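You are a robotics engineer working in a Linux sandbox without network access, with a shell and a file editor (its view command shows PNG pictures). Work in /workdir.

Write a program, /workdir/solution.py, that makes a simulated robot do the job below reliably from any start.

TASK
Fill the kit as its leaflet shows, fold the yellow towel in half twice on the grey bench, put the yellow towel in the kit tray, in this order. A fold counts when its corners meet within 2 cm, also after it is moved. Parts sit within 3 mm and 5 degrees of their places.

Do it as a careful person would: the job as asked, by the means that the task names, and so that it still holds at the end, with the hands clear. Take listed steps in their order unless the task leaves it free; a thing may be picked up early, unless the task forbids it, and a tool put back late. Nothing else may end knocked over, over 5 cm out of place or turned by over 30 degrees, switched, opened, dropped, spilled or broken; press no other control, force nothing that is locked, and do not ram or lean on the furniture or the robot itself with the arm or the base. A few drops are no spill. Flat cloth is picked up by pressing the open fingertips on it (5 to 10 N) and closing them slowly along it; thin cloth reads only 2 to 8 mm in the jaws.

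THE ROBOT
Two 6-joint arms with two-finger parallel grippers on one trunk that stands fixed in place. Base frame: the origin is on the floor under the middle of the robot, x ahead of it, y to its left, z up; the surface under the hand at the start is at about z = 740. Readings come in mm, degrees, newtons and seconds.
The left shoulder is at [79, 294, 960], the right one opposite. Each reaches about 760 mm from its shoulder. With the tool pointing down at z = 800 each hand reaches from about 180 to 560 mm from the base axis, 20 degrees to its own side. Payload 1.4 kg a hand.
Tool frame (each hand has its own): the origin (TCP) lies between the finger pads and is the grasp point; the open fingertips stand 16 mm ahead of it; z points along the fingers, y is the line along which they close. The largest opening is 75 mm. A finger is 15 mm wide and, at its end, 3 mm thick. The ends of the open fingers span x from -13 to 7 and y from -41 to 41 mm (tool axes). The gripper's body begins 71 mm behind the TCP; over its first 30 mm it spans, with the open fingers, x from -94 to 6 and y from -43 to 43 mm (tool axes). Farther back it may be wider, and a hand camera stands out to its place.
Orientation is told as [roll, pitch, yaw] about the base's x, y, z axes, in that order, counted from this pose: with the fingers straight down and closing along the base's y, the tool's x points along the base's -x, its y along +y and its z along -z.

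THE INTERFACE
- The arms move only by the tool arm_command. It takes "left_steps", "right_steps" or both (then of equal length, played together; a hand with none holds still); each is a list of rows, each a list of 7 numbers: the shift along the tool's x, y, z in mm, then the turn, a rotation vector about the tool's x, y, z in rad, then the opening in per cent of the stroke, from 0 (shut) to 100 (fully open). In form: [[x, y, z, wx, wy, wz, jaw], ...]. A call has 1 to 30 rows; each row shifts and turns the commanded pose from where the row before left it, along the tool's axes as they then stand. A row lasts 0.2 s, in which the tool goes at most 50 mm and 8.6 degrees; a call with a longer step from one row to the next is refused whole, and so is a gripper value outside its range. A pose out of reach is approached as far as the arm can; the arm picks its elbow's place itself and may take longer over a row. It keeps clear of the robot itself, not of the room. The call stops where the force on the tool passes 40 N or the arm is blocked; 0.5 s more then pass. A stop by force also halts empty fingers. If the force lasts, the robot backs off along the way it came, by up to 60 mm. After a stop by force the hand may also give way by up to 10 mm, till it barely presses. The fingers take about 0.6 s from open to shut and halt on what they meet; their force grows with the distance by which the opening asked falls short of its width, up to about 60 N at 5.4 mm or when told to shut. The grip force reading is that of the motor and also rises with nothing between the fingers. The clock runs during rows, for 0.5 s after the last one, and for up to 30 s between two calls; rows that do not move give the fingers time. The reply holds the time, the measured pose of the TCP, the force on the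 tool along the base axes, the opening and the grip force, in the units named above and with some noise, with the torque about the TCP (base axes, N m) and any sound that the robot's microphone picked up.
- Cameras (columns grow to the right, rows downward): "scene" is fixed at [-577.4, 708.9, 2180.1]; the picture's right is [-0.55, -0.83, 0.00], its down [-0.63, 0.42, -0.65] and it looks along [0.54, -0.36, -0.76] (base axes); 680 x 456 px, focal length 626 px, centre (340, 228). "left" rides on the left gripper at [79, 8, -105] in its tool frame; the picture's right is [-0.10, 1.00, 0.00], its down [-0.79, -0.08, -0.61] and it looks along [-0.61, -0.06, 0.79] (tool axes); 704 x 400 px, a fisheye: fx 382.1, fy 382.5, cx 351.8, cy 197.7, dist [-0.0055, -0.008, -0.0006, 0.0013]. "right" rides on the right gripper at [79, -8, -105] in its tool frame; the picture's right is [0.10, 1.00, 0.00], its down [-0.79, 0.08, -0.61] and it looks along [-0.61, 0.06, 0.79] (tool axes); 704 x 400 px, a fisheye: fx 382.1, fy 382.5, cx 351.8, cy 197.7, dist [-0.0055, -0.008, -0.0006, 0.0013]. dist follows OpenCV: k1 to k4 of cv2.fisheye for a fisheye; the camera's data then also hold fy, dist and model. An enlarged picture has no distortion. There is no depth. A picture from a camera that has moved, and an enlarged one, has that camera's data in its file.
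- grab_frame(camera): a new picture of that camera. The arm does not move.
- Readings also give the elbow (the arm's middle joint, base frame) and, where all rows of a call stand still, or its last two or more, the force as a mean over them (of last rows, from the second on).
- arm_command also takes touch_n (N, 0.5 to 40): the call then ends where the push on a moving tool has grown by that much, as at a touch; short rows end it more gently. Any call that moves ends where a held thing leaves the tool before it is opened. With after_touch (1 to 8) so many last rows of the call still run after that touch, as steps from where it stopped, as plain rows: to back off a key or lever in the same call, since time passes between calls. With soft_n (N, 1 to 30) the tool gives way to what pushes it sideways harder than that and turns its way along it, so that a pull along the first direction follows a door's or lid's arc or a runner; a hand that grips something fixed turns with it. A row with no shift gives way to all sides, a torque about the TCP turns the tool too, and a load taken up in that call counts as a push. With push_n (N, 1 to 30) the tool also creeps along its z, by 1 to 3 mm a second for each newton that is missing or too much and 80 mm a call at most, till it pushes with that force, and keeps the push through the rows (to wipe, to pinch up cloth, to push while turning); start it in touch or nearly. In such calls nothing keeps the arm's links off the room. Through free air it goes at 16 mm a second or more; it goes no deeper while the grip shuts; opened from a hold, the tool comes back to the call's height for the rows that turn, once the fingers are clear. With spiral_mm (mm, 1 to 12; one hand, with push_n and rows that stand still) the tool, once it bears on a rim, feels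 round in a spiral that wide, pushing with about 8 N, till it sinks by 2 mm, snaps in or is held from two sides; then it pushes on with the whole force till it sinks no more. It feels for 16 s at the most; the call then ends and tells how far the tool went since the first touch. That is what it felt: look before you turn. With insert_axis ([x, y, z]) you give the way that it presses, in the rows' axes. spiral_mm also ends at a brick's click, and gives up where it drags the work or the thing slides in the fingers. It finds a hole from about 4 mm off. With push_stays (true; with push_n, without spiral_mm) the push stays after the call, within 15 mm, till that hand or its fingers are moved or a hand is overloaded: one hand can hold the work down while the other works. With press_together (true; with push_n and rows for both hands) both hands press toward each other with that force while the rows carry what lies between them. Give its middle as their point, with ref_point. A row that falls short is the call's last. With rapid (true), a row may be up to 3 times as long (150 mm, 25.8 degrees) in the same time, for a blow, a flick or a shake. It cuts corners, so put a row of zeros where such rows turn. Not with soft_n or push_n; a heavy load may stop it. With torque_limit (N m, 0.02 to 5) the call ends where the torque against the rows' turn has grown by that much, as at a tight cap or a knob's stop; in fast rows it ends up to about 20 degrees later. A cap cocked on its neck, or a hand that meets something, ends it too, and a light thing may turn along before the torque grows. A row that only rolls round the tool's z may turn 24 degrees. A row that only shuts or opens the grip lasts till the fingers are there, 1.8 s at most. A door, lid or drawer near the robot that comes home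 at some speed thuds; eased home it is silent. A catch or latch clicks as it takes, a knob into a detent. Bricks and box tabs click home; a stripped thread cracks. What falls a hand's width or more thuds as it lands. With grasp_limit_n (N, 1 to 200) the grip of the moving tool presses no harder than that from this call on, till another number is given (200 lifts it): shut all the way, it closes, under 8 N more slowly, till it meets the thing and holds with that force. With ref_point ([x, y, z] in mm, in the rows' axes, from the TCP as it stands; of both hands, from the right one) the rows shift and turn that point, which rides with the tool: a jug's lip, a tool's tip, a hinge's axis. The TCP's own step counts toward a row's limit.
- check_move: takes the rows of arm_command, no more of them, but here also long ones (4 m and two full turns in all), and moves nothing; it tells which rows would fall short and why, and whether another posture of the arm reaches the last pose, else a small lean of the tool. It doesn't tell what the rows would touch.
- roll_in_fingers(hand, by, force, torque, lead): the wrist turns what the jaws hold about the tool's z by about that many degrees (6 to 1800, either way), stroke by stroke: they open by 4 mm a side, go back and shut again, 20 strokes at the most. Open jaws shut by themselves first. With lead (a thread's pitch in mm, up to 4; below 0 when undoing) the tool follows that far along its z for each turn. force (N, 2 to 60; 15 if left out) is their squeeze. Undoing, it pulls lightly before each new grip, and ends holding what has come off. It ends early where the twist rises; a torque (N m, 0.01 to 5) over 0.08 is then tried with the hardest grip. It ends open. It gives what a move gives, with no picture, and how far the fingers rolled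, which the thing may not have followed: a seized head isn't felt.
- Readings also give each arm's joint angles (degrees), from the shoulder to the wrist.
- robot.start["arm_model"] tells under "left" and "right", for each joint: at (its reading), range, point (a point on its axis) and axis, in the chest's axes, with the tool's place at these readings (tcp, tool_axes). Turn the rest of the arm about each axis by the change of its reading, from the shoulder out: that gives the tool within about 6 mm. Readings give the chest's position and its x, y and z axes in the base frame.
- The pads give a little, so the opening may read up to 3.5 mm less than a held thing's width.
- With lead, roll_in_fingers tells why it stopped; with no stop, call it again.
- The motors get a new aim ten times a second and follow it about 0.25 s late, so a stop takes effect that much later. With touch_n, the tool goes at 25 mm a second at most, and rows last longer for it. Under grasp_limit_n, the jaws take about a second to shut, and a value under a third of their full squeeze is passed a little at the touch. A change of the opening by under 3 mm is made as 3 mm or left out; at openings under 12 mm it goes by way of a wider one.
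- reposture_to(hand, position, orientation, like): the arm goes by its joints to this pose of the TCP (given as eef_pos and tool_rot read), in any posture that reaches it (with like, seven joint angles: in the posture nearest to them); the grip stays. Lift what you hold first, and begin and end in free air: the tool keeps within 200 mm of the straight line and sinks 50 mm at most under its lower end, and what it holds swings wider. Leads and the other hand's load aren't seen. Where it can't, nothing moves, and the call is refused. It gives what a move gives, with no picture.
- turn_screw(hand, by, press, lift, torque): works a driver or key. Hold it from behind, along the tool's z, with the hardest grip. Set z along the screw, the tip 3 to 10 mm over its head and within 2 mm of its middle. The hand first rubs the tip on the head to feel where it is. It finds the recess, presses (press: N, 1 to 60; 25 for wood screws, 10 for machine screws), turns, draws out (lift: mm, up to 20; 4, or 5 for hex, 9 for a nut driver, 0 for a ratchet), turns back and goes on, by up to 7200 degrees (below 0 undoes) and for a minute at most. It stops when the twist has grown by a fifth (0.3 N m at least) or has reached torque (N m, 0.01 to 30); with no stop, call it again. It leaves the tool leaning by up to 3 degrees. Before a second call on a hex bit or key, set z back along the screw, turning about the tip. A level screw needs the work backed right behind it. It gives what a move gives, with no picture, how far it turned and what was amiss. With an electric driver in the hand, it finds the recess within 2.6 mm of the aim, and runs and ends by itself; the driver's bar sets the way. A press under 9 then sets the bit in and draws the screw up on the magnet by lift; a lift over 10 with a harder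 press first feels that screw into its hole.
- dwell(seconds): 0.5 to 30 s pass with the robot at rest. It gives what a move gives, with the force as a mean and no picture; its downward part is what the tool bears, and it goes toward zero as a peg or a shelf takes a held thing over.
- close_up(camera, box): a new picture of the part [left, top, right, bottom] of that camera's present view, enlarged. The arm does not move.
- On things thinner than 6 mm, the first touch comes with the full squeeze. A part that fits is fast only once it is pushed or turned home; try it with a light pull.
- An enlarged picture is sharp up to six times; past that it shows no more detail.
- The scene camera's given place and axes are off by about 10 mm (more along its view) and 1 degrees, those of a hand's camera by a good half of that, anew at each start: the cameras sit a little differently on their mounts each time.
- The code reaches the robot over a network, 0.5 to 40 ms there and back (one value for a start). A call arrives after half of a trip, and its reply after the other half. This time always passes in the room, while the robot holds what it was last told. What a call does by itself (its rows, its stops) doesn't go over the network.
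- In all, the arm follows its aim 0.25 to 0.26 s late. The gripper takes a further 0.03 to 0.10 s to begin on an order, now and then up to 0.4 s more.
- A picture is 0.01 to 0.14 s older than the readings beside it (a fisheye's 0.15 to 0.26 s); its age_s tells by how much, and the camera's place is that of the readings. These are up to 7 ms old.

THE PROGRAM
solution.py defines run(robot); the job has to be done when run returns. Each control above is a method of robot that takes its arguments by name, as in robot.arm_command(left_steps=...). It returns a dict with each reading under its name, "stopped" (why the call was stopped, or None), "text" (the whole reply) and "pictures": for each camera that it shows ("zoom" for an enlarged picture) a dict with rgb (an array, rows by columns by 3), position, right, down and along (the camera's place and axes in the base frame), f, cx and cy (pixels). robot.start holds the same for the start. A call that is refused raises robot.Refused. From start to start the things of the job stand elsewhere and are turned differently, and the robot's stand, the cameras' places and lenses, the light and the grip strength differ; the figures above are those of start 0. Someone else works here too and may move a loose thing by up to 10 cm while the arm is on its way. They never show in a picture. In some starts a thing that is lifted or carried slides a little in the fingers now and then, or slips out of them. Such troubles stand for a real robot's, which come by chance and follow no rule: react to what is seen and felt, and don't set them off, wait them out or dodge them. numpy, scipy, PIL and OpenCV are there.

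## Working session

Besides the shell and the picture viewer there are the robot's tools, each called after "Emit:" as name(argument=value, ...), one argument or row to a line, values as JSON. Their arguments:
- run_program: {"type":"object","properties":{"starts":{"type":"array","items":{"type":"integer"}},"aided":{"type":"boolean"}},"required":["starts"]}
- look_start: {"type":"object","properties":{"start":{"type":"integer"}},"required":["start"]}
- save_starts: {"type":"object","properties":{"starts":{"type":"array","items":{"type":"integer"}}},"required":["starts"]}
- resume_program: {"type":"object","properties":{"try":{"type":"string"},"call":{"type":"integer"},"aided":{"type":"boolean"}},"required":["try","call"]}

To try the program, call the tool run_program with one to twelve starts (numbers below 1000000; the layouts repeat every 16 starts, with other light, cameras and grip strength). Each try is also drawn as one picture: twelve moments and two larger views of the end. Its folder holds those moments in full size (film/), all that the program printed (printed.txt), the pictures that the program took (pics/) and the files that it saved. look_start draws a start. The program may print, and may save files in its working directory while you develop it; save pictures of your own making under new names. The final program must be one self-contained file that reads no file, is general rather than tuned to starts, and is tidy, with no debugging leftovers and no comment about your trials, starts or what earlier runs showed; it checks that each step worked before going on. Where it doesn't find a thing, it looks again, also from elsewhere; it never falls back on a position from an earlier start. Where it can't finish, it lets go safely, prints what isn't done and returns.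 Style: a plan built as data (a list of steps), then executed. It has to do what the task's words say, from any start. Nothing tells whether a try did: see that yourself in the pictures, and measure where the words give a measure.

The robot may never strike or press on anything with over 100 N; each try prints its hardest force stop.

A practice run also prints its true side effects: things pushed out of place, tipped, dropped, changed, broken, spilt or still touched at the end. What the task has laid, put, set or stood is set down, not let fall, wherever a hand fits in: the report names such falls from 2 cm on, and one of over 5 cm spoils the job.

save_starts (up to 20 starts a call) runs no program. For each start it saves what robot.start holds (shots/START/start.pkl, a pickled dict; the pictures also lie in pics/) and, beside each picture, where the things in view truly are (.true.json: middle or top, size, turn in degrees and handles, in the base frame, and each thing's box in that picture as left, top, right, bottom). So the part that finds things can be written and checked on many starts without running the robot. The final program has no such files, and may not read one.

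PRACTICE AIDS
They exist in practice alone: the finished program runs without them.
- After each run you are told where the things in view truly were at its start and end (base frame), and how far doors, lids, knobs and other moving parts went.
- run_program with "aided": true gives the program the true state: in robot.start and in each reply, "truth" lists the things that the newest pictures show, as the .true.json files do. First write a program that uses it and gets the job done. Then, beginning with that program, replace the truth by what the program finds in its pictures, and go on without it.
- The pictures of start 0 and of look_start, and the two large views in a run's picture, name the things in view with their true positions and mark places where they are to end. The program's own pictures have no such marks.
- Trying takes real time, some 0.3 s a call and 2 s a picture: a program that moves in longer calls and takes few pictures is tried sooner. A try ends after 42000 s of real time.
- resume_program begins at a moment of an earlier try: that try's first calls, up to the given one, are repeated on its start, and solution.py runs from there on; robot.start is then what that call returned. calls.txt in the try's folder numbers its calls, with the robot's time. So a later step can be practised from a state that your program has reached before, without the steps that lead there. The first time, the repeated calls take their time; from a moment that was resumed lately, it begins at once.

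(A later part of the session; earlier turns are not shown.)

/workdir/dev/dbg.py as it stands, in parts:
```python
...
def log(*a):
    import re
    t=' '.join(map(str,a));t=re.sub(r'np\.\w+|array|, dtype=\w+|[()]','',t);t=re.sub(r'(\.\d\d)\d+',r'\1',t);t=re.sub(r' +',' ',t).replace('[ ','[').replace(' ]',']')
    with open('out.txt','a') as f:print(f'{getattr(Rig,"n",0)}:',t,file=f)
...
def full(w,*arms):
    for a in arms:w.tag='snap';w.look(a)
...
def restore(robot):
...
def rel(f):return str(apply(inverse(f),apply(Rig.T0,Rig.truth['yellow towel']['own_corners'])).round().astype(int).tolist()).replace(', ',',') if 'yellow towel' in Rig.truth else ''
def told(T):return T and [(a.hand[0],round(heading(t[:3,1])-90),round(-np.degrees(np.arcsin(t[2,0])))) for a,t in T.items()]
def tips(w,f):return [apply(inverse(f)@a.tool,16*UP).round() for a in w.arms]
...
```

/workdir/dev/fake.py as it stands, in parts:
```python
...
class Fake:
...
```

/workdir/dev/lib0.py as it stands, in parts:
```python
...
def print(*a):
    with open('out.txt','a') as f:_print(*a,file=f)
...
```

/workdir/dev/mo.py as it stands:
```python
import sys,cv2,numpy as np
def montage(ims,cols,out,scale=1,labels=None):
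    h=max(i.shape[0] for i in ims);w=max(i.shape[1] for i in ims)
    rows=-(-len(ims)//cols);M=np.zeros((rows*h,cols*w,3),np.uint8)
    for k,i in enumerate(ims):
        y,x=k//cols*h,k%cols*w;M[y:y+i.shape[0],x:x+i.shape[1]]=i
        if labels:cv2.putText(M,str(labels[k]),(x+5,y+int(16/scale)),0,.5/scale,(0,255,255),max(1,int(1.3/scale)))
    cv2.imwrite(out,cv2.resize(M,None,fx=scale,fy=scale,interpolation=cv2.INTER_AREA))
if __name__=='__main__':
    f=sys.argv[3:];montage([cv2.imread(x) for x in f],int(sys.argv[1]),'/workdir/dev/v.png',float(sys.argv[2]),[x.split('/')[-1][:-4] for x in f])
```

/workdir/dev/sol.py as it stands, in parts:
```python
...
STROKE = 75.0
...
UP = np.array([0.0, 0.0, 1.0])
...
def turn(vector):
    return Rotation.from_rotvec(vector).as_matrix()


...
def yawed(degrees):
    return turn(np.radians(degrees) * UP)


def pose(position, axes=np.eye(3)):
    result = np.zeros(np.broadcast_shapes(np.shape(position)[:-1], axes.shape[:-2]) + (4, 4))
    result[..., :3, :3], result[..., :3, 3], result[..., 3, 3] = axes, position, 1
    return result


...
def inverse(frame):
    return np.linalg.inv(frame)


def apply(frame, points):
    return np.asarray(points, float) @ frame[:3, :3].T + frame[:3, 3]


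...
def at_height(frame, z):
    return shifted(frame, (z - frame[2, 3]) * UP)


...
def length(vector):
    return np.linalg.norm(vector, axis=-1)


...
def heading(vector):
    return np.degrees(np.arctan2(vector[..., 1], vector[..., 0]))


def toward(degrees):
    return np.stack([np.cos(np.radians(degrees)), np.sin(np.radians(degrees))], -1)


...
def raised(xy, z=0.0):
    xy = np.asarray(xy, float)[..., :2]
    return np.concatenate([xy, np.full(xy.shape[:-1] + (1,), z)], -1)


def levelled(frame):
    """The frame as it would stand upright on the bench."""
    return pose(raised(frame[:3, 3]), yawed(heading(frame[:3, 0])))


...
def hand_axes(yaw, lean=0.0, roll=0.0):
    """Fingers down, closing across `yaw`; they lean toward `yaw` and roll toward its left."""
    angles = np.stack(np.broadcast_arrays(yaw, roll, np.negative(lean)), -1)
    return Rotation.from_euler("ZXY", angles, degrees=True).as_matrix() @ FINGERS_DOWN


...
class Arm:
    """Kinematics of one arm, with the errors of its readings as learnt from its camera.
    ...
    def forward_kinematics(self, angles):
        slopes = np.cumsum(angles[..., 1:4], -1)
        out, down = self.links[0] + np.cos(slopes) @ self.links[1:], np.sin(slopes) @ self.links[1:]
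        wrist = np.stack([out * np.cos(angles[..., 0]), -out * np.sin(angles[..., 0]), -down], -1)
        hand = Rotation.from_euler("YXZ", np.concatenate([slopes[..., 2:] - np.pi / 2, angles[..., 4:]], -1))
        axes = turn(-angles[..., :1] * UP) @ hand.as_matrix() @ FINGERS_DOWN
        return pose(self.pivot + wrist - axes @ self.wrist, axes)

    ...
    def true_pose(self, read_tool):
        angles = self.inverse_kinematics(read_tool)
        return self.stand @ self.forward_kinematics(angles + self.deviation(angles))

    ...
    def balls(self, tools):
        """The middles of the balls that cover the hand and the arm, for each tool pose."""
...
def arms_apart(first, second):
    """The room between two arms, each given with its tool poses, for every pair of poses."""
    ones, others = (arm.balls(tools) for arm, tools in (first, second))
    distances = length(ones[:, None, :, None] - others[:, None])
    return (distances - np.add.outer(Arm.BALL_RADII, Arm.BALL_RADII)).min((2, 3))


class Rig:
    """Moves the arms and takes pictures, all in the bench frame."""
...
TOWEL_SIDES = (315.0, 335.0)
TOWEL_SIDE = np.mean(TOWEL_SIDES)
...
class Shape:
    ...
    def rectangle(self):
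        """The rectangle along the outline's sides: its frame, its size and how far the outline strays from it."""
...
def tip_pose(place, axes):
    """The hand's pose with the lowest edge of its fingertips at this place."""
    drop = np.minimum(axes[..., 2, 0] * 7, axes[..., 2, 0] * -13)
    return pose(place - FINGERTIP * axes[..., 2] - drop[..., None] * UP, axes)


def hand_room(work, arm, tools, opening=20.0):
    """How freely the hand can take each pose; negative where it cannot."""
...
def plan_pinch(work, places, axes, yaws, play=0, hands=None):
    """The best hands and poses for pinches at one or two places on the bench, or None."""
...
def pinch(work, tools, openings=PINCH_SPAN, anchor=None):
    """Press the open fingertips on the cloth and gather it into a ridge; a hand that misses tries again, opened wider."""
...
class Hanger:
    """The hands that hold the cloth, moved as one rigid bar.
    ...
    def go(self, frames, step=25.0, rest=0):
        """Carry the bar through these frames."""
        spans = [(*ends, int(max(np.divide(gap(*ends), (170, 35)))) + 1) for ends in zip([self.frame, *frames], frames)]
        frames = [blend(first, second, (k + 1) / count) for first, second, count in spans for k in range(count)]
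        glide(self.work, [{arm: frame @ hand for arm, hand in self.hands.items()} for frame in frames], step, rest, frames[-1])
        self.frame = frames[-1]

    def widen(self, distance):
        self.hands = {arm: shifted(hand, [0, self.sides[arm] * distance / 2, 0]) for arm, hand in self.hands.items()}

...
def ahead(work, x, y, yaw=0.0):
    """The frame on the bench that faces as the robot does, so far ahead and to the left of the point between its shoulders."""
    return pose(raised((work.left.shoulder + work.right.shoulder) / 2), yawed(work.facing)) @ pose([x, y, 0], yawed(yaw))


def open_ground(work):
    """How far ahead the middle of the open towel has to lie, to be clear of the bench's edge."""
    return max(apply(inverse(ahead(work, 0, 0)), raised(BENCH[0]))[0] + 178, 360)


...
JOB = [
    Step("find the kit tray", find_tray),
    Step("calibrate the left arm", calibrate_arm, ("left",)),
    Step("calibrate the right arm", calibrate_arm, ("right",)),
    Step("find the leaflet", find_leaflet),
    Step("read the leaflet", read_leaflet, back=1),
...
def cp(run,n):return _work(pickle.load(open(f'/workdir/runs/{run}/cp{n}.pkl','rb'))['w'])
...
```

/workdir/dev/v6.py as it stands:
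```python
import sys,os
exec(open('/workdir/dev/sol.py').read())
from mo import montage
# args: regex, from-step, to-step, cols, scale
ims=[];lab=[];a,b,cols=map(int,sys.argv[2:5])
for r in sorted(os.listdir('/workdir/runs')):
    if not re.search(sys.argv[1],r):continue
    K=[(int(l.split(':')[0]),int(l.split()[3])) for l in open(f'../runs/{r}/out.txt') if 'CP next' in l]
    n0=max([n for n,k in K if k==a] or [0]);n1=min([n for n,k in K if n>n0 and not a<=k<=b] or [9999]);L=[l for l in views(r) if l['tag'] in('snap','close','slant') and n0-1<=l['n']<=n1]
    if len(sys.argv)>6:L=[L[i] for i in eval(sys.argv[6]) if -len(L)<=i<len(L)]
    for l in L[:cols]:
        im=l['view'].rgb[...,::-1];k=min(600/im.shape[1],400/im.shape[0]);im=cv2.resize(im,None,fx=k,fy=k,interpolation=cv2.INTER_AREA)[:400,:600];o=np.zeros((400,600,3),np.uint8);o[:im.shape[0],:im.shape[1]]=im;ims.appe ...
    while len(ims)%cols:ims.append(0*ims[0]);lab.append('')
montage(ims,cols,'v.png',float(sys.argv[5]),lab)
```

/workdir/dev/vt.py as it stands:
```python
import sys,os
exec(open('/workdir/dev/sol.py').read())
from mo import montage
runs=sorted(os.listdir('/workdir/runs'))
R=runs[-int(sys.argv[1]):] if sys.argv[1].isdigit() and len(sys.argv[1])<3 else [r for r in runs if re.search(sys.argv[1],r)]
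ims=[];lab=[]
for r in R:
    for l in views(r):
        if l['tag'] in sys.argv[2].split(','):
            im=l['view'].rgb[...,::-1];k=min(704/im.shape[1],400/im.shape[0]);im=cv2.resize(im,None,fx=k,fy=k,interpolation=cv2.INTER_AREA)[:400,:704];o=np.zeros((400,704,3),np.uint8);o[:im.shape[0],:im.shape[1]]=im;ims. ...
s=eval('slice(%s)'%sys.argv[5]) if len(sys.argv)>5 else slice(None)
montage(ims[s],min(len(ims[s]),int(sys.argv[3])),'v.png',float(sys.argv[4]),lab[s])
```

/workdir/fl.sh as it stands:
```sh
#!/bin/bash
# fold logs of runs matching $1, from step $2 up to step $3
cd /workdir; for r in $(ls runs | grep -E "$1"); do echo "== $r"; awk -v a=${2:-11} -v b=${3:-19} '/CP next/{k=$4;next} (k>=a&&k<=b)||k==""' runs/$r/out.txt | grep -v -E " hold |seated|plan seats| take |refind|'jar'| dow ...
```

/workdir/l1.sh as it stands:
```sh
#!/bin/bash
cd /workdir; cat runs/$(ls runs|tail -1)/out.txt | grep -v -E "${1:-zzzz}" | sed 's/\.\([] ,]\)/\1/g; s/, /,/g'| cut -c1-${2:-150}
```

```bash
cd /workdir/dev && cat > r7.py <<'EOF'
exec(open('sol.py').read());exec(open('fake.py').read())
import sys
for s in sys.argv[2].split(','):
    run=sys.argv[1]+'_start'+s;n=[int(l.split(':')[0]) for l in open(f'../runs/{run}/out.txt') if 'CP next '+sys.argv[3] in l][-1]
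    w=cp(run,n);w.robot=Fake(w);print(run,n);JOB[int(sys.argv[3])].action(w)
EOF
python3 r7.py 147 10,3,11 12 | grep -A4 -E "^F1" | cut -c1-130; grep -n -A22 "^def fold_once" ../runs/137_start0/solution.py; grep -n -A12 "def double" ../runs/137_start0/solution.py; sed -n 352,360p ../runs/147_start10/calls.txt | cut -c1-200
```

```text
F1 [('r', -265, 0), ('l', -265, 0)] ['', ''] 
13 apart 40 | [-27 362 165] (-265, 0) sl 13 rm 9 | [ -5 113 160] (-265, 0) sl 6 rm 4
16 apart 34 | [151 169 144] (58, 0) sl 7 rm 5 | [ 22 -43 150] (58, 0) sl 8 rm 6
-- hung
21 apart 41 | [-42 290   6] (58, 0) sl 12 rm 8 | [-172   75    6] (58, -1) sl 19 rm 10
--
F1 [('r', 83, 3), ('l', 83, 0)] ['', ''] 
13 apart 46 | [ 63 311 166] (83, 0) sl 22 rm 7 | [ 31  62 166] (83, 3) sl 13 rm 6
14 apart 44 | [205 168 147] (58, 0) sl 8 rm 6 | [ 75 -45 148] (58, 3) sl 15 rm 10
-- hung
23 apart 30 | [ 12 290   6] (58, 0) sl 19 rm 8 | [-120   73    6] (58, 2) sl 19 rm 9
--
F1 [('r', -260, 6), ('l', -80, 0)] ['', ''] 
13 apart 35 | [-50 262 166] (-80, 0) sl 17 rm 8 | [ -8  17 166] (-260, 6) sl 13 rm 6
16 apart 41 | [120  64 144] (-123, 0) sl 12 rm 10 | [ -10 -147  151] (57, 6) sl 10 rm 8
-- hung
24 apart 32 | [-71 187   6] (-122, 0) sl 10 rm 8 | [-201  -27    8] (58, 5) sl 21 rm 7
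2074:def fold_once(work):
2075-    """Lift the towel by its middle line with both hands and lay it down doubled, the crease toward the robot."""
2076-    frame, size, _ = work.towel.rectangle()
2077-    width, depth = TOWEL_SIDES if size[1] < TOWEL_SIDE - 2 else TOWEL_SIDES[::-1]
2078-    places, axis = apply(frame, [[(size[0] - depth) / 2, side * (width / 2 - 45), 0] for side in (-1, 1)]), heading(frame[:3, 0])
2079-    tools = plan_pinch(work, places, [axis] * 2, [(axis - 90, axis + 90)] * 2)
2080-    if tools is None:
2081-        raise Failure("the open towel cannot be reached")
2082-    pinch(work, tools, 50)
2083-    log('F1', told(tools), tips(work, frame), rel(frame))
2084-    work.towel_size = np.array([depth / 2, width])
2085-    hanger = Hanger(work, work.arms, work.facing)
2086-    hanger.widen(4)
2087-    end = ahead(work, open_ground(work) / 2 + 185, 20, -20) @ pose([-depth / 4, 0, 0])
2088-    hanger.double(end, depth / 2 - 20, 225, 12, 40)
2089-    work.set_jaws({arm: 18 for arm in work.arms})
2090-    hanger.go([end @ twist([-35, 0, 35, 0, -40, 0])], 12)
2091-    hanger.withdraw()
2092-
2093-
2094-def fold_again(work):
2095-    """Lift the doubled towel by its middle line and lay it down doubled again, the crease toward the tray.
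2096-
1931:    def double(self, end, hang, run, clearance, tilt):
1932-        """Lift cloth by its middle till its halves hang together, and draw it down flat over the distance `run`.
1933-
1934-        The ends brush the bench for a long way first, so that no corner is tucked under.
1935-        """
1936-        self.go([at_height(self.frame, z) for z in (60, hang + clearance + 12)], 15)
1937-        stations = [(run, hang + clearance, 0), (run - 25, hang + clearance / 2 - 6, 0), (hang + 5, hang - 22, 0.1),
1938-                    (0.75 * hang, 0.67 * hang, 0.3), (0.55 * hang, 0.42 * hang, 0.55), (42, 26, 0.9), (0, 9, 1)]
1939-        self.trail(end, np.array(stations) * [1, 1, tilt], 15)
1940-
1941-
1942-def pat(work, corner, sweep=False):
1943-    """Press a corner of the cloth flat; with `sweep`, first brush it outward in case it has turned over."""
352 737.3 s arm_command
353 748.6 s arm_command
354 750.5 s arm_command
355 753.7 s arm_command
356 757.7 s arm_command
357 757.7 s close_up
358 763.3 s arm_command
359 763.3 s close_up
360 764.5 s arm_command
```

```bash
cd /workdir; awk -F: '$1>=338&&$1<=359' runs/147_start10/out.txt | cut -c1-170; cd dev; python3 v6.py '^147_start(12|3|4|6|0)$' 12 13 2 0.6 '[0,-1]'; python3 - <<'EOF'
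import cv2,numpy as np
im=cv2.imread('v.png');h=im.shape[0]//5;w=im.shape[1]//2
cv2.imwrite('v.png',np.vstack([np.hstack([im[i*h:(i+1)*h,j*w:j*w+h] for i in range(5)]) for j in range(2)]))
EOF
```

```text
338: CP next 12 smooth_towel t 706.4 1160
345: STOP stopped in row 8 left hand: the held thing left the tool; the commanded pose is now the measured one
346: pinch 'r', 2.3 'l', 0.0
353: STOP stopped in row 15 left hand: the held thing left the tool; the commanded pose is now the measured one
354: pinch 'l', 3.0
354: F1 ['r', -265, 0, 'l', -265, 0] [[-4., 123., 4.], [-7., -121., -0.]] [[122,-167,1],[-143,-156,3],[-119,177,1],[124,164,1]]
356: hung 3.0/12.5N z145 2.3/12.0N z171 [[-11,-74,41],[-8,-59,34],[161,216,45],[162,187,9]]
358: laid 3.0/12.4N z12 2.3/11.9N z23 [[-76,-27,1],[-72,-15,1],[57,293,1],[96,252,1]]
```

View /workdir/dev/v.png

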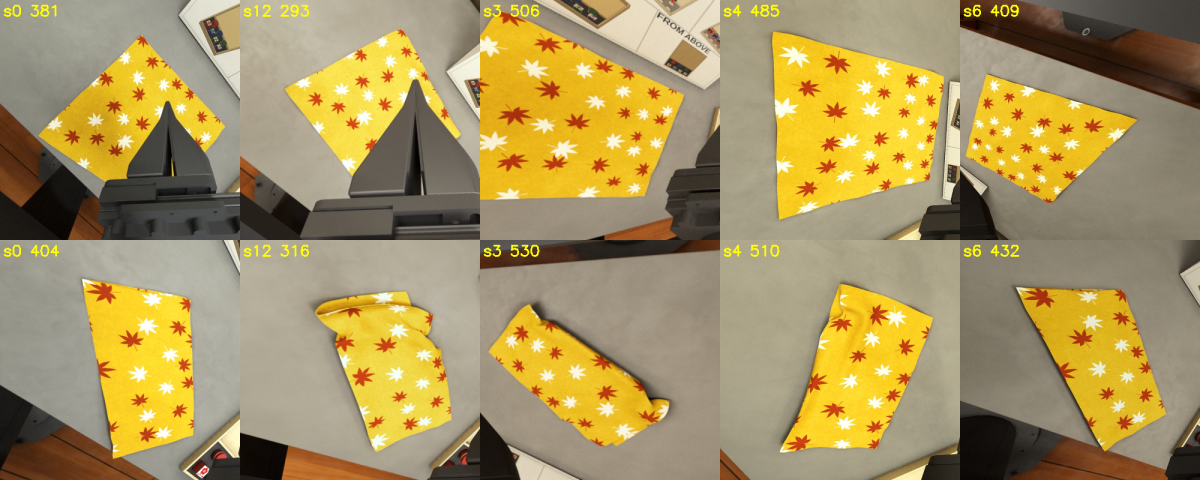

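```bash
cd /workdir && ./ed <<'EOF'
a=F('a')
a.rep('''            arm.jaw = values[-1, 6] * STROKE / 100
            if reply''','''            arm.jaw = values[-1, 6] * STROKE / 100
        for arm in self.arms:
            if reply''')
EOF
cat > dev/m5.py <<'EOF'
def bar(w,h,t):
    log(t,*[x[:3] for x in tips(w,at_height(levelled(h.frame),0))],rel(at_height(levelled(h.frame),0)))
@guarded
def run(robot):
    work,k=restore(robot);Rig.k=k
    frame, size, _ = work.towel.rectangle()
    width, depth = TOWEL_SIDES if size[1] < TOWEL_SIDE - 2 else TOWEL_SIDES[::-1]
    places, axis = apply(frame, [[(size[0] - depth) / 2, side * (width / 2 - 45), 0] for side in (-1, 1)]), heading(frame[:3, 0])
    tools = plan_pinch(work, places, [axis] * 2, [(axis - 90, axis + 90)] * 2, 10)
    log('flat',rel(frame))
    pinch(work, tools, 50)
    log('F1', told(tools), tips(work, frame), rel(frame));full(work,*work.arms)
    h = Hanger(work, work.arms, work.facing)
    h.widen(4)
    end = ahead(work, open_ground(work) / 2 + 92, 26, -32)
    for z in (60,110,161):
        h.go([at_height(h.frame,z)],15);bar(work,h,z);full(work,*work.arms)
    h.go([end@pose([225,0,149])],22,4);bar(work,h,'hung');full(work,*work.arms)
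    for d in (8,8,-24,-8,20):
        h.widen(d);h.go([h.frame],6,2);bar(work,h,d)
    full(work,*work.arms)
EOF
./mk.sh dev/m5.py; grep "CP next 12" runs/147_start1[12]/out.txt
```

```text
runs/147_start11/out.txt:318: CP next 12 smooth_towel t 666.5 866
runs/147_start12/out.txt:294: CP next 12 smooth_towel t 650.0 921
```

Emit:
resume_program(
  try="147_start11",
  call=318,
  aided=true,
)

```text
start 11: the program ran to its end; ended at 718 s after 29 calls; force stops 0; side effects: kit towel is still touched; picture: runs/148_start11/film.png
truly, at the start (base frame, mm): red plum stamp middle [572.0, -308.0, 760.0], turned -174.0 degrees; blue wave stamp middle [640.0, -223.0, 760.0], turned 39.0 degrees; green pine stamp middle [423.0, -368.0, 760.0], turned 5.0 degrees; purple iris stamp middle [440.0, -276.0, 760.0], turned 77.0 degrees; red ink jar middle [359.0, -236.0, 760.0], turned 89.0 degrees; blue ink jar middle [669.0, -369.0, 760.0], turned 170.0 degrees; green ink jar middle [510.0, -262.0, 760.0], turned -135.0 degrees; yellow towel middle [484.0, 264.0, 761.0], its own corners [[507.0, 295.0, 741.0], [512.0, 177.0, 745.0], [497.0, 196.0, 800.0], [373.0, 349.0, 741.0]], 26% lying open; grey bench top [635.0, 130.0, 740.0], turned 90.0 degrees; kit tray top [549.0, -55.0, 745.0], turned 90.0 degrees; kit tray middle [495.0, -55.0, 753.0], turned -90.0 degrees
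truly, at the end (base frame, mm): red plum stamp middle [365.0, -318.0, 765.0], turned -90.0 degrees; blue wave stamp middle [365.0, -370.0, 765.0], turned -90.0 degrees; green pine stamp middle [364.0, -422.0, 765.0], turned -90.0 degrees; red ink jar middle [416.0, -333.0, 765.0], turned 104.0 degrees; blue ink jar middle [415.0, -398.0, 765.0], turned 161.0 degrees; green ink jar middle [414.0, -461.0, 765.0], turned -151.0 degrees; yellow towel middle [551.0, -99.0, 814.0], its own corners [[457.0, -247.0, 756.0], [453.0, -229.0, 755.0], [625.0, 53.0, 741.0], [642.0, 28.0, 741.0]], 15% lying open; grey bench top [635.0, 130.0, 740.0], turned 90.0 degrees; kit tray top [554.0, -398.0, 745.0], turned 90.0 degrees; kit leaflet middle [816.0, -100.0, 873.0], turned -90.0 degrees; kit tray middle [500.0, -397.0, 753.0], turned -90.0 degrees
```

```bash
cd /workdir; ./l1.sh; cd dev; python3 vt.py 1 snap 4 0.55
```

```text
318: flat [[158,-168,1],[-153,-164,8],[-160,169,1],[154,162,1]]
326: pinch 'r',2.1 'l',2.4
326: F1 ['r',-260,6,'l',-80,0] [[-3,123,2],[-9,-126,0]] [[146,-167,2],[-136,-166,8],[-137,167,1],[130,164,1]]
329: 60 [-0 126 56] [-3 -127 59] [[132,-166,1],[-119,-163,8],[-116,170,1],[116,165,1]]
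332: 110 [1 125 106] [-2 -126 109] [[64,-176,1],[-76,-163,8],[-71,169,1],[74,156,1]]
335: 161 [2 125 158] [-0 -126 162] [[10,-176,31],[-4,-161,25],[-10,170,20],[23,157,18]]
338: hung [-2 124 140] [-1 -126 150] [[3,-175,15],[-10,-162,14],[-16,168,1],[2,158,2]]
341: 8 [1 126 139] [1 -129 151] [[2,-178,16],[-10,-165,15],[-15,164,1],[7,154,1]]
342: 8 [1 127 137] [2 -130 150] [[4,-179,16],[-8,-166,15],[-15,164,1],[10,154,1]]
343: -24 [-1 121 134] [-1 -123 151] [[1,-177,18],[-11,-164,16],[-15,164,1],[10,154,1]]
344: -8 [-1 116 135] [-1 -119 151] [[-5,-178,20],[-16,-163,19],[-15,164,1],[11,153,1]]
345: 20 [-1 127 135] [-1 -127 151] [[1,-178,16],[-12,-165,15],[-16,165,1],[12,153,1]]
347: real time 916
```

View /workdir/dev/v.png

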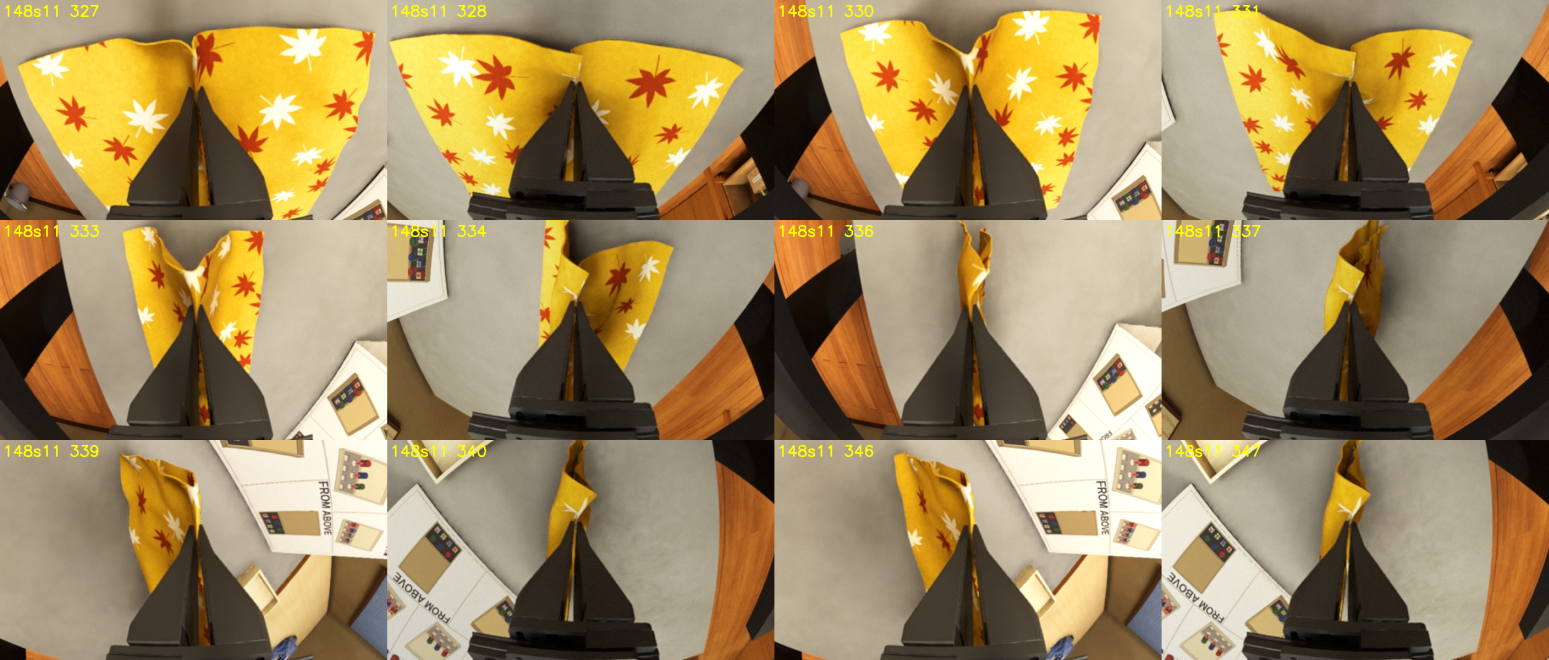

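```bash
cd /workdir; ./fl.sh '^147_start(0|6|7|11|13|14|15)$' 14 14 'free' 150; cd dev; python3 v6.py '^147_start(6|13|15|14)$' 14 14 4 0.6 '[1,2,3,4]'
```

```text
== 147_start0
405: F2 65 ['l',-32,36,'r',-32,-15]
411: pinch 'l',4.0
412: tent [-65 2 79] [[38,-145,3],[39,-144,1],[38,144,1],[41,142,8]]
416: pinch 'r',4.7
416: ridge 4.7 [[-65,2,79],[55,6,19]] [[47,-127,3],[47,-127,1],[39,139,1],[43,135,8]]
419: hung 3.7/11.5N z144 4.6/13.5N z144 [128,18,6] [[4,1,1],[17,17,3],[28,15,20]] SPREAD 38
420: laid 3.8/11.9N z10 4.6/12.7N z14 [62,-63,1] [[5,11,0],[-6,-18,1],[1,1,6]] SPREAD 31
== 147_start11
341: F2 67 ['l',-32,39,'r',-32,-12]
347: pinch 'l',3.3
348: tent [-66 5 76] [[37,-142,3],[24,-116,1],[42,152,1],[46,145,3]]
352: pinch 'r',5.1
352: ridge 5.1 [[-65,5,76],[54,1,18]] [[42,-131,5],[26,-109,1],[49,133,1],[52,125,3]]
355: hung 3.3/10.5N z143 4.8/10.9N z145 [100,93,6] [[10,-19,5],[9,1,13],[21,-4,20]] SPREAD 29
356: laid 3.6/12.0N z9 4.8/12.0N z15 [34,-23,3] [[5,4,1],[-6,-10,1],[-15,17,3]] SPREAD 29
== 147_start13
369: F2 62 ['l',-33,33,'r',-33,-15]
375: pinch 'l',0.0
382: pinch 'l',4.3
383: tent [-72 6 78] [[-2,135,12],[20,-125,3],[17,-128,1],[2,134,1]]
387: pinch 'r',0.0
391: pinch 'r',0.0
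391: ridge 0.0 [[-72,5,78],[57,5,3]] [[0,133,12],[27,-115,3],[23,-118,1],[2,131,1]]
392: FAIL fold the towel again the fingers did not catch the cloth
394: STOP stopped in row 7 left hand: the force on the tool changed by as much as was asked hand on the other arm; the commanded pose now lies on the 
== 147_start14
450: F2 63 ['l',-31,33,'r',-31,-15]
456: pinch 'l',0.0
463: pinch 'l',14.8
464: wad 3.5
465: tent [-75 5 80] [[16,134,6],[30,-130,3],[29,-133,1],[17,132,1]]
469: pinch 'r',4.3
469: ridge 4.3 [[-75,5,80],[59,4,18]] [[31,116,8],[38,-112,3],[37,-116,1],[30,114,1]]
472: hung 3.5/34.1N z133 4.3/12.0N z131 [140,86,12] [[-8,-21,9],[-2,-1,16],[11,-27,28]] SPREAD 40
473: laid 3.5/34.8N z10 3.9/11.8N z10 [42,-30,2] [[7,11,1],[-3,28,8],[-27,33,20]] SPREAD 47
== 147_start15
630: F2 66 ['l',-38,36,'r',-38,-15]
636: pinch 'l',2.0
637: tent [-65 7 81] [[31,-138,4],[25,-148,1],[22,162,1],[19,163,2]]
641: pinch 'r',2.5
645: pinch 'r',2.3
645: ridge 2.3 [[-65,7,81],[51,5,7]] [[32,-136,4],[24,-146,1],[25,156,1],[27,149,3]]
646: FAIL fold the towel again the fingers did not catch the cloth
== 147_start6
433: F2 66 ['l',-32,36,'r',-32,-15]
439: pinch 'l',7.3
440: wad 2.0
441: tent [-63 8 82] [[36,-137,3],[36,-143,1],[21,165,1],[21,160,3]]
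445: pinch 'r',0.0
449: pinch 'r',0.0
449: ridge 0.0 [[-63,7,81],[58,2,3]] [[36,-137,3],[36,-143,1],[21,165,1],[22,159,3]]
450: FAIL fold the towel again the fingers did not catch the cloth
452: STOP stopped in row 7 left hand: the force on the tool changed by as much as was asked hand on the other arm; the commanded pose now lies on the 
== 147_start7
316: F2 69 ['l',-34,42,'r',-34,-12]
322: pinch 'l',2.1
323: tent [-66 5 81] [[17,-144,18],[11,-155,1],[22,161,2],[20,162,3]]
327: pinch 'r',2.7
331: pinch 'r',4.4
331: ridge 4.4 [[-66,6,81],[52,6,5]] [[33,-123,17],[29,-128,1],[34,140,2],[34,139,4]]
334: hung 1.9/11.2N z147 4.2/10.1N z145 [120,33,13] [[-2,-7,2],[-11,-32,6],[5,6,18]] SPREAD 43
335: laid 1.9/10.2N z10 4.2/10.2N z13 [30,-92,1] [[5,30,3],[6,36,3],[1,31,4]] SPREAD 37
```

View /workdir/dev/v.png

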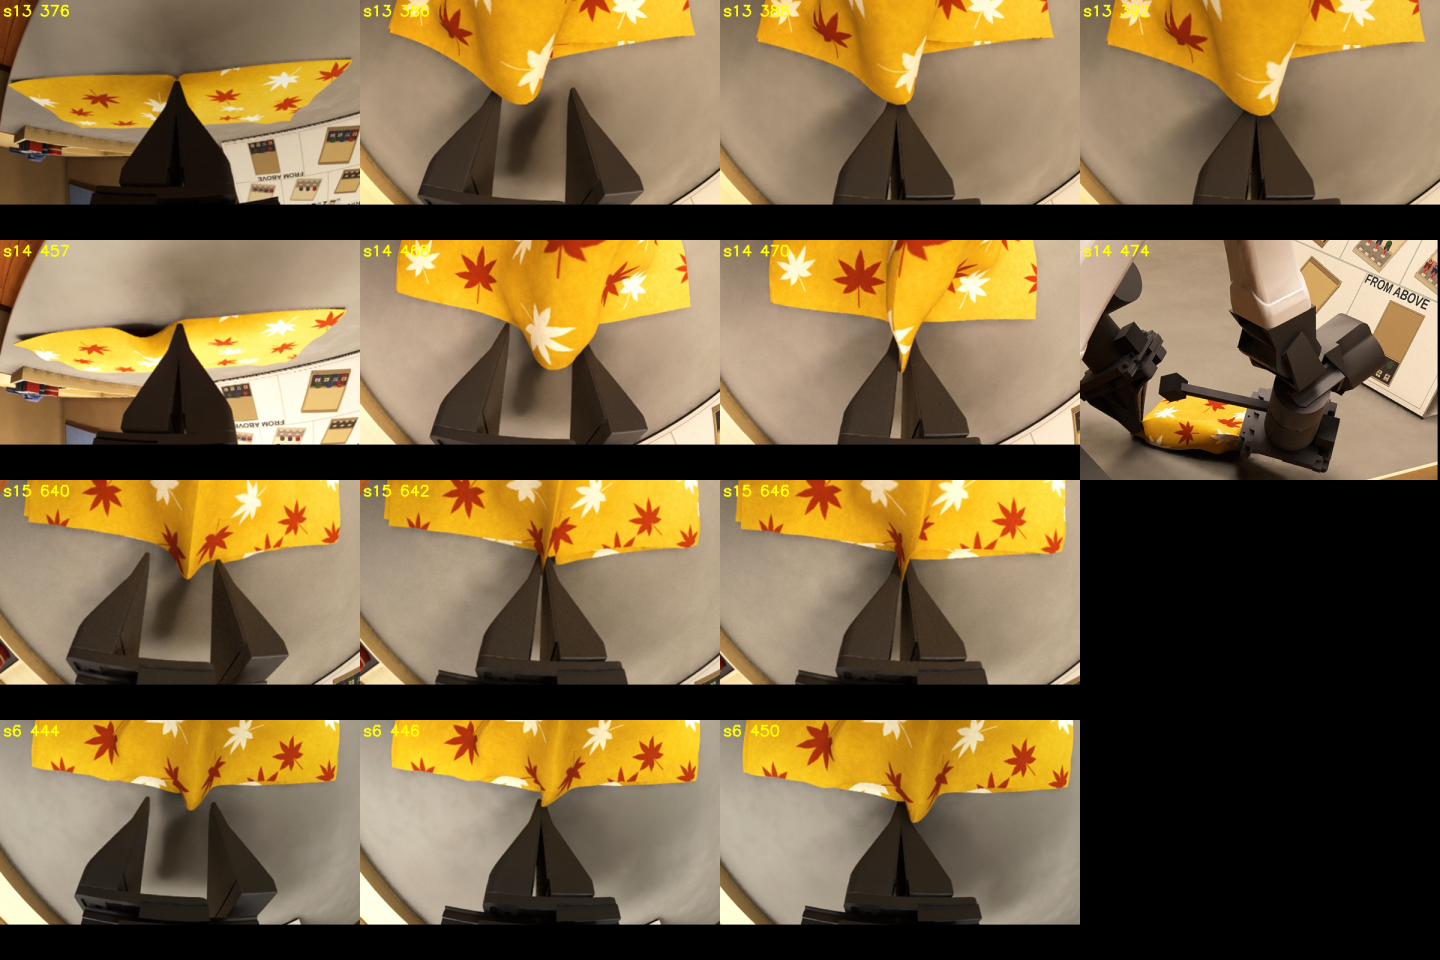

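```bash
cd /workdir; for r in $(ls runs | grep -E '^1(3[0-9]|4[0-6])_'); do grep -A4 -E " F2 " runs/$r/out.txt 2>/dev/null | grep -E "F2|pinch|wad|tent" | sed -E 's/^[0-9]+: //; s/\[\[.*//' | tr -d "'," | tr '\n' ' ' | sed "s/^/$r /; s/$/\n/" | cut -c1-170; done; grep -n -A32 "^def fold_again" runs/137_start0/solution.py | cut -d- -f2-
```

```text
134_start0 F2 [r 22 33 l 22 -18]  
134_start1 F2 [r 21 30 l 21 -18]  
134_start10 F2 [r 21 30 l 21 -18]  
134_start12 F2 [r 22 24 l 22 -18]  F2 [r 22 48 l 22 -9]  
134_start13 F2 [r 21 24 l 21 -18]  
134_start15 F2 [r 23 45 l 23 -6]  F2 [r 21 45 l 21 -6]  
134_start6 F2 [r 21 45 l 21 -9]  
134_start7 F2 [r 21 45 l 21 -6]  
135_start10 F2 [r 21 30 l 21 -18] [-70. -1. 3.]  
136_start0 F2 45 [l -21 9 r -21 0] pinch l 58 -0.3 0.0 6.8 tent [-98. 0. 65.]  
136_start1 F2 49 [l -20 15 r -20 0] pinch l 58 0.0 0.3 6.2 tent [-88. -0. 67.]  
136_start10 F2 53 [l -20 15 r -20 0] pinch l 58 -0.0 0.1 3.2 tent [-93. -1. 66.]  
136_start11 F2 48 [l -20 15 r -20 0] pinch l 58 0.4 0.3 14.4 wad 3.6 tent [-93. -1. 64.]  F2 53 [l -20 15 r -20 0] pinch l 58 0.2 0.0 3.9 tent [-93. 0. 64.]  
136_start15 F2 50 [l -22 15 r -22 0] pinch l 58 0.6 0.3 4.9 tent [-90. -1. 68.]  
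136_start3 F2 54 [l -23 9 r -23 -8] pinch l 58 -0.1 -0.0 4.3 tent [-97. 0. 64.]  
136_start6 F2 46 [l -21 12 r -21 0] pinch l 58 0.6 0.1 4.4 tent [-92. 1. 66.]  
136_start7 F2 52 [l -20 15 r -20 0] pinch l 58 -0.2 -0.2 4.4 tent [-96. 0. 65.]  
137_start0 F2 49 [l -20 12 r -20 0] pinch l 6.2 tent [-99. 2. 65.]  pinch r 13.0 wad 5.0 
137_start1 F2 52 [l -21 18 r -21 0] pinch l 4.6 tent [-95. -0. 69.]  pinch r 4.6 
137_start10 F2 57 [l -17 18 r -17 0] pinch l 4.8 tent [-94. 1. 64.]  pinch r 4.6 
137_start11 F2 51 [l -18 15 r -18 0] pinch l 6.0 tent [-99. 1. 62.]  pinch r 6.9 
137_start12 F2 54 [l -20 12 r -20 -3] pinch l 5.3 tent [-99. 1. 65.]  pinch r 13.8 wad 12.2 F2 53 [l -20 12 r -20 -3] pinch l 5.4 tent [-97. 1. 71.]  pinch r 18.0 wad 14.
137_start13 F2 52 [l -20 15 r -20 0] pinch l 5.3 tent [-98. 1. 63.]  pinch r 5.3 
137_start14 F2 54 [l -19 12 r -19 0] pinch l 5.9 tent [-99. -2. 65.]  pinch r 5.5 
137_start15 F2 52 [l -20 15 r -20 -3] pinch l 9.2 wad 3.6 tent [-91. -4. 65.]  pinch r 4.9 
137_start4 F2 54 [l -20 18 r -20 0] pinch l 6.9 tent [-93. -1. 61.]  pinch r 4.6 
137_start6 F2 47 [l -21 12 r -21 0] pinch l 6.8 tent [-98. 0. 66.]  pinch r 15.2 wad 12.3 
139_start12 F2 71 [l -48 27 r -48 -27] pinch l 3.6 tent [-97. -1. 65.]  pinch r 8.8 
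141_start12 F2 71 [l -48 36 r -48 -18] pinch l 3.2 tent [-67. -1. 64.]  pinch r 4.2 
144_start12 F2 69 [l -48 39 r -48 -12] pinch l 3.9 tent [-61. 3. 81.]  pinch r 4.8 
145_start12 F2 71 [l -48 33 r -48 -21] pinch l 3.4 tent [-62. 5. 80.]  pinch r 4.8 
146_start1 F2 74 [l -58 30 r -58 -24] pinch l 2.1 tent [-64. 7. 81.]  pinch r 2.8 
2094:def fold_again(work):
    """Lift the doubled towel by its middle line and lay it down doubled again, the crease toward the tray.

    A pinch on top would catch only the upper layer of the open edge. So the left hand first lifts the crease,
    which raises a ridge through both layers, and the right hand takes that ridge without pressing on it.
    """
    (left, right), (frame, (width, depth), _) = work.arms, work.towel.rectangle()
    crease, yaw = frame @ pose([-width / 2, 0, 0]), heading(frame[:3, 0])
    tools, cost = cheapest({left: pinches(work, left, apply(crease, [-14, 0, 22]), yaw + 90, yaw),
                            right: pinches(work, right, apply(crease, [width - 60, 0, 22]), yaw + 90, yaw, 27)})
    log('F2', round(cost), told(tools))
    if cost >= IMPOSSIBLE:
        raise Failure("the doubled towel cannot be reached")
    bite, *lift = (shifted(tools[left], crease[:3, :3] @ shift) for shift in ([30, 0, -22], [20, 0, 28], [0, 0, 43]))
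    pinch(work, {left: bite})
    work.move({left: lift}, step=8)
    log('tent', tips(work, frame)[0], rel(frame))
    right.jaw = 56
    work.reach(right, eased(work, {right: shifted(tools[right], 85 * UP - 80 * crease[:3, 1])})[right], 120)
    work.move({right: [shifted(tools[right], 50 * UP), tools[right]]}, step=12, rest=1)
    full(work, right)
    clamp(work, [right])
    log('ridge', right.width, tips(work, frame), rel(frame))
    full(work, right)
    if not all(map(holds, work.arms)):
        raise Failure("the fingers did not catch the cloth")
    work.towel_size = np.array([depth / 2, width])
    hanger = Hanger(work, work.arms, yaw + 90)
    hanger.widen(3)
    hanger.double(ahead(work, 350, -70, 55), depth / 2 - 30, 225, 14, 25)


def change_grip(work):
```

```bash
cd /workdir/dev && cat > r8.py <<'EOF'
exec(open('sol.py').read());exec(open('fake.py').read())
for run in ('147_start6','147_start7'):
    n=[int(l.split(':')[0]) for l in open(f'../runs/{run}/out.txt') if 'CP next 14' in l][-1]
    w=cp(run,n);frame,(width,depth),_=w.towel.rectangle();c=frame@pose([-width/2,0,0]);Y=heading(frame[:3,0]);print(run,n,apply(inverse(ahead(w,0,0)),frame[:3,3]),Y)
    def T(c,x,z,lean,tilt,slew=0):
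        Y=heading(c[:3,0]);return tip_pose(apply(c,[x,0,z]),turn(np.radians(tilt)*raised(toward(Y)))@hand_axes(Y+slew,lean))[None]
    end=ahead(w,open_ground(w)/2+110,-85,42)
    for L,R in((15,-12),(20,-12),(20,-20),(27,-12)):
      for t in (0,20,30,40):
        o=[]
        for cc,zl,zr,base in((c,76,17,0),(c,160,160,t/2),(end@pose([225,68,0],yawed(-90)),145,145,t/2),(end@pose([0,68,0],yawed(-90)),9,9,52)):
            l,r=T(cc,16,zl,L,base-t),T(cc,119 if zl!=zr else 128,zr,R,base)
            o.append('%4.0f (%3.0f %3.0f)'%(arms_apart((w.left,l),(w.right,r))[0,0],hand_room(w,w.left,l)[0],hand_room(w,w.right,r)[0]))
        print(L,R,t,*o)
EOF
python3 r8.py
```

```text
147_start6 433 [340.   -4.8   0. ] -32.014147719305285
15 -12 0   -4 ( 10  10)  -17 ( 10 -19)  -13 ( 10 -18)  -15 ( -8  -1)
15 -12 20  -13 ( 10  10)    2 ( 10   8)    6 (  9 -18)    3 ( 10  -1)
15 -12 30   -5 ( 10  10)   26 ( 10  10)   26 (  2 -18)   26 ( 10  -1)
15 -12 40   11 ( 10  10)   49 ( 10  10)   49 (-18 -18)   48 ( 10  -1)
20 -12 0   -7 ( 10  10)   -9 ( 10 -19)   -6 ( 10 -18)   -8 ( -7  -1)
20 -12 20  -19 ( 10  10)    2 ( 10   8)    2 ( 10 -18)    2 ( 10  -1)
20 -12 30   -6 ( 10  10)   25 ( 10  10)   25 ( 10 -18)   25 ( 10  -1)
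20 -12 40   11 ( 10  10)   47 ( 10  10)   47 (  9 -18)   46 ( 10  -1)
20 -20 0    1 ( 10   9)   -3 ( 10 -22)    2 ( 10 -18)   -1 ( -7 -10)
20 -20 20   -7 ( 10   9)   13 ( 10  -2)   17 ( 10 -18)   15 ( 10 -10)
20 -20 30    2 ( 10   9)   35 ( 10   8)   35 ( 10 -18)   34 ( 10 -10)
20 -20 40   17 ( 10   9)   57 ( 10  10)   57 (  9 -18)   57 ( 10 -10)
27 -12 0   -4 ( 10  10)   -2 ( 10 -19)   -2 ( 10 -18)   -2 (-14  -1)
27 -12 20  -11 ( 10  10)    6 ( 10   8)    6 ( 10 -18)    7 ( 10  -1)
27 -12 30   -1 ( 10  10)   28 ( 10  10)   28 ( 10 -18)   29 ( 10  -1)
27 -12 40   15 ( 10  10)   47 ( 10  10)   47 ( 10 -18)   47 ( 10  -1)
147_start7 316 [345.   -6.1   0. ] -34.09645233337066
15 -12 0   -4 ( 10  10)   -8 ( 10 -18)   -4 ( 10 -18)   -8 (  6 -15)
15 -12 20  -13 ( 10  10)    6 ( 10  10)    6 (  2 -18)    6 ( 10 -15)
15 -12 30   -5 ( 10  10)   26 ( 10  10)   26 (-19 -18)   26 ( 10 -15)
15 -12 40   11 ( 10  10)   49 ( 10  10)   49 (-19 -18)   48 ( 10 -15)
20 -12 0   -7 ( 10  10)   -6 ( 10 -18)   -6 ( 10 -18)   -6 (  5 -15)
20 -12 20  -19 ( 10  10)    2 ( 10  10)    2 ( 10 -18)    2 ( 10 -15)
20 -12 30   -6 ( 10  10)   25 ( 10  10)   25 ( 10 -18)   25 ( 10 -15)
20 -12 40   11 ( 10  10)   47 ( 10  10)   47 (  3 -18)   46 ( 10 -15)
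20 -20 0    1 ( 10   7)    0 ( 10 -19)    6 ( 10 -18)   -1 (  5 -11)
20 -20 20   -7 ( 10   7)   16 ( 10  -1)   17 ( 10 -18)   16 ( 10 -11)
20 -20 30    2 ( 10   7)   35 ( 10  10)   35 ( 10 -18)   34 ( 10 -11)
20 -20 40   17 ( 10   7)   57 ( 10  10)   57 (  3 -18)   57 ( 10 -11)
27 -12 0   -4 ( 10  10)   -2 ( 10 -18)   -2 ( 10 -18)   -2 (  3 -15)
27 -12 20  -11 ( 10  10)    6 ( 10  10)    6 ( 10 -18)    7 ( 10 -15)
27 -12 30   -1 ( 10  10)   28 ( 10  10)   28 ( 10 -18)   29 ( 10 -15)
27 -12 40   15 ( 10  10)   47 ( 10  10)   47 ( 10 -18)   47 ( 10 -15)
```

```bash
cd /workdir; grep -h "other arm" runs/1[34]*/out.txt | grep REACH | sed -E 's/^([0-9]+): REACH \[(.{60}).*(\[\[[^[]*\[[^[]*\[\[.*)$/\1 \2 \3/' | cut -c1-220 | tail -12; grep -B4 -A2 "REACH" runs/147_start{4,6}/out.txt | cut -d/ -f3- | cut -c1-200;  grep -B4 -A1 "did not get" runs/147_start15/out.txt | cut -c1-200
```

```text
319 'right hand n: row 21 row 21: the arm would meet the other a [[38., -68., 120., 26., 6., -53.], [-57., -60., 118., 9., -29., 15.]] [[32.1]]
322 'left hand o: row 3 row 3: the arm would meet the other arm; [[36., -103., 141., 21., 19., -59.], [-48., -85., 121., 31., -20., 23.]] [[120.1]]
324 'right hand n: row 1 row 1: the arm would meet the other arm [[48., -78., 137., 5., 23., -47.], [65., -74., 76., 87., -0., 2.]] [[392.8]]
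441 'left hand o: row 7 row 7: the arm would meet the other arm; [[42., -27., 37., 44., 28., 36.], [-60., -53., 89., 57., -25., 85.]] [[16.7]]
446 'right hand n: row 19 row 19: the arm would meet the other a [[34., -56., 29., 75., -44., -35.], [-55., -71., 74., 10., -8., 14.]] [[-4.1]]
451 'right hand n: row 2 row 2: the arm would meet the other arm [[32., -64., 107., -13., -20., -23.], [59., -74., 77., 86., -0., 2.]] [[443.6]]
256 'left hand o: row 4 row 4: the arm would meet the other arm; [[37., -76., 124., 37., 4., -34.], [-56., -64., 123., -4., -22., 61.]] [[37.4]]
240 'left hand o: row 3 row 3: the arm would meet the other arm; [[23., -32., 43., 77., 2., -30.], [-30., -42., 60., 50., 12., 28.]] [[39.4]]
217 'left hand o: row 7 row 7: the arm would meet the other arm; [[19., -44., 66., 65., 5., -111.], [-67., -21., 22., 67., -37., -66.]] [[7.2]]
255 'left hand o: row 6 row 6: the arm would meet the other arm; [[23., -25., 30., 83., 2., -35.], [-29., -42., 63., 41., 13., 23.]] [[34.7]]
258 'left hand o: row 5 row 5: the arm would meet the other arm; [[22., -28., 35., 80., 2., -38.], [-29., -33., 43., 63., 8., 24.]] [[40.9]]
239 'left hand o: row 9 row 9: the arm would meet the other arm; [[22., -28., 37., 78., 4., -33.], [-30., -36., 50., 59., 0., 27.]] [[35.3]]
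out.txt-254: pinch 'r', 3.4 'l', 2.5
out.txt-256: taut 232.30 211.36
out.txt-256: release 27 ['r', 53, 15, 'l', -57, 0]
out.txt-257: hung 2.4/11.8N z303 3.4/12.3N z302 [[-190,16,299],[-234,-29,107],[-200,277,57],[-166,268,280]]
out.txt:258: REACH ['left hand o: row 5 row 5: the arm would meet the other arm; short by 5.0 mm and 6.0 degrees', 'right hand n: row 5 row 5: the arm would meet the other arm; short by 3.0 mm and 1.0
out.txt-258: FAIL spread the towel the hands did not get where they were sent
out.txt-263: CP next 10 spread_towel t 533.2 906
--
out.txt-235: wad 3.3
out.txt-237: taut 222.95 209.09
out.txt-237: release 26 ['r', 57, 12, 'l', -54, 0]
out.txt-238: hung 2.4/10.2N z302 3.1/28.7N z309 [[-238,146,290],[-284,105,69],[-202,378,91],[-210,334,242]]
out.txt:239: REACH ['left hand o: row 9 row 9: the arm would meet the other arm; short by 6.0 mm and 6.0 degrees'] [[22., -28., 37., 78., 4., -33.], [-30., -36., 50., 59., 0., 27.]] [[35.3]]
out.txt-239: FAIL spread the towel the hands did not get where they were sent
out.txt-244: CP next 10 spread_towel t 499.1 949
375: taut 276.50 254.53
375: release 28 ['r', 58, 12, 'l', -52, 3]
376: hung 2.5/12.9N z300 3.1/11.0N z307 [[-240,30,311],[-276,-19,52],[-293,301,43],[-252,288,280]]
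377: laid 2.5/12.6N z85 3.1/10.7N z54 [[62,25,59],[-173,16,5],[-128,340,1],[79,286,67]]
378: FAIL spread the towel the hands did not get where they were sent
382: CP next 10 spread_towel t 848.5 1402
```

```bash
cd /workdir/dev && cat > r9.py <<'EOF'
exec(open('sol.py').read())
w=cp('147_start6',433)
for a,b in (([22,-28,37,78,4,-33],[-30,-36,50,59,0,27]),([22,-28,35,80,2,-38],[-29,-33,43,63,8,24]),([23,-25,30,83,2,-35],[-29,-42,63,41,13,23]),([23,-32,43,77,2,-30],[-30,-42,60,50,12,28]),([37,-76,124,37,4,-34],[-56,-64,123,-4,-22,61]),([38,-68,120,26,6,-53],[-57,-60,118,9,-29,15])):
    T=[arm.true_pose(arm.forward_kinematics(np.radians(q))) for arm,q in zip(w.arms,(a,b))]
    B=[arm.balls(t[None])[0] for arm,t in zip(w.arms,T)];d=length(B[0][:,None]-B[1])-np.add.outer(Arm.BALL_RADII,Arm.BALL_RADII)
    print(round(length(apply(T[0],16*UP)-apply(T[1],16*UP))),told(dict(zip(w.arms,T))),[(int(i//21),int(i%21),round(d.flat[i])) for i in np.argsort(d.ravel())[:5]])
EOF
python3 r9.py; grep -B1 -A0 "REACH" ../runs/147_start4/out.txt | tail -1 | cut -c180-; sed -n 376,379p ../runs/147_start15/calls.txt
```

```text
213 [('l', -53, 4), ('r', 56, 16)] [(3, 9, 42), (12, 12, 42), (3, 7, 47), (1, 7, 52), (13, 12, 56)]
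188 [('l', -58, 5), ('r', 54, 20)] [(3, 7, 30), (3, 9, 32), (1, 7, 40), (12, 12, 42), (12, 9, 53)]
159 [('l', -56, 4), ('r', 56, 32)] [(3, 7, 28), (3, 9, 39), (1, 7, 40), (3, 1, 47), (11, 9, 49)]
171 [('l', -51, 5), ('r', 61, 26)] [(3, 7, 35), (3, 9, 42), (1, 7, 44), (12, 12, 48), (3, 1, 49)]
238 [('l', -69, 6), ('r', -250, 1)] [(12, 12, 37), (3, 3, 45), (1, 3, 58), (3, 12, 60), (5, 12, 63)]
224 [('l', -88, 6), ('r', 61, 16)] [(12, 12, 15), (5, 12, 28), (11, 12, 28), (3, 9, 30), (3, 12, 31)]
.0 mm and 1.0 degrees'] [[22., -28., 35., 80., 2., -38.], [-29., -33., 43., 63., 8., 24.]] [[40.9]]
376 834.0 s arm_command
377 838.8 s arm_command
378 841.9 s arm_command
379 843.4 s arm_command
```

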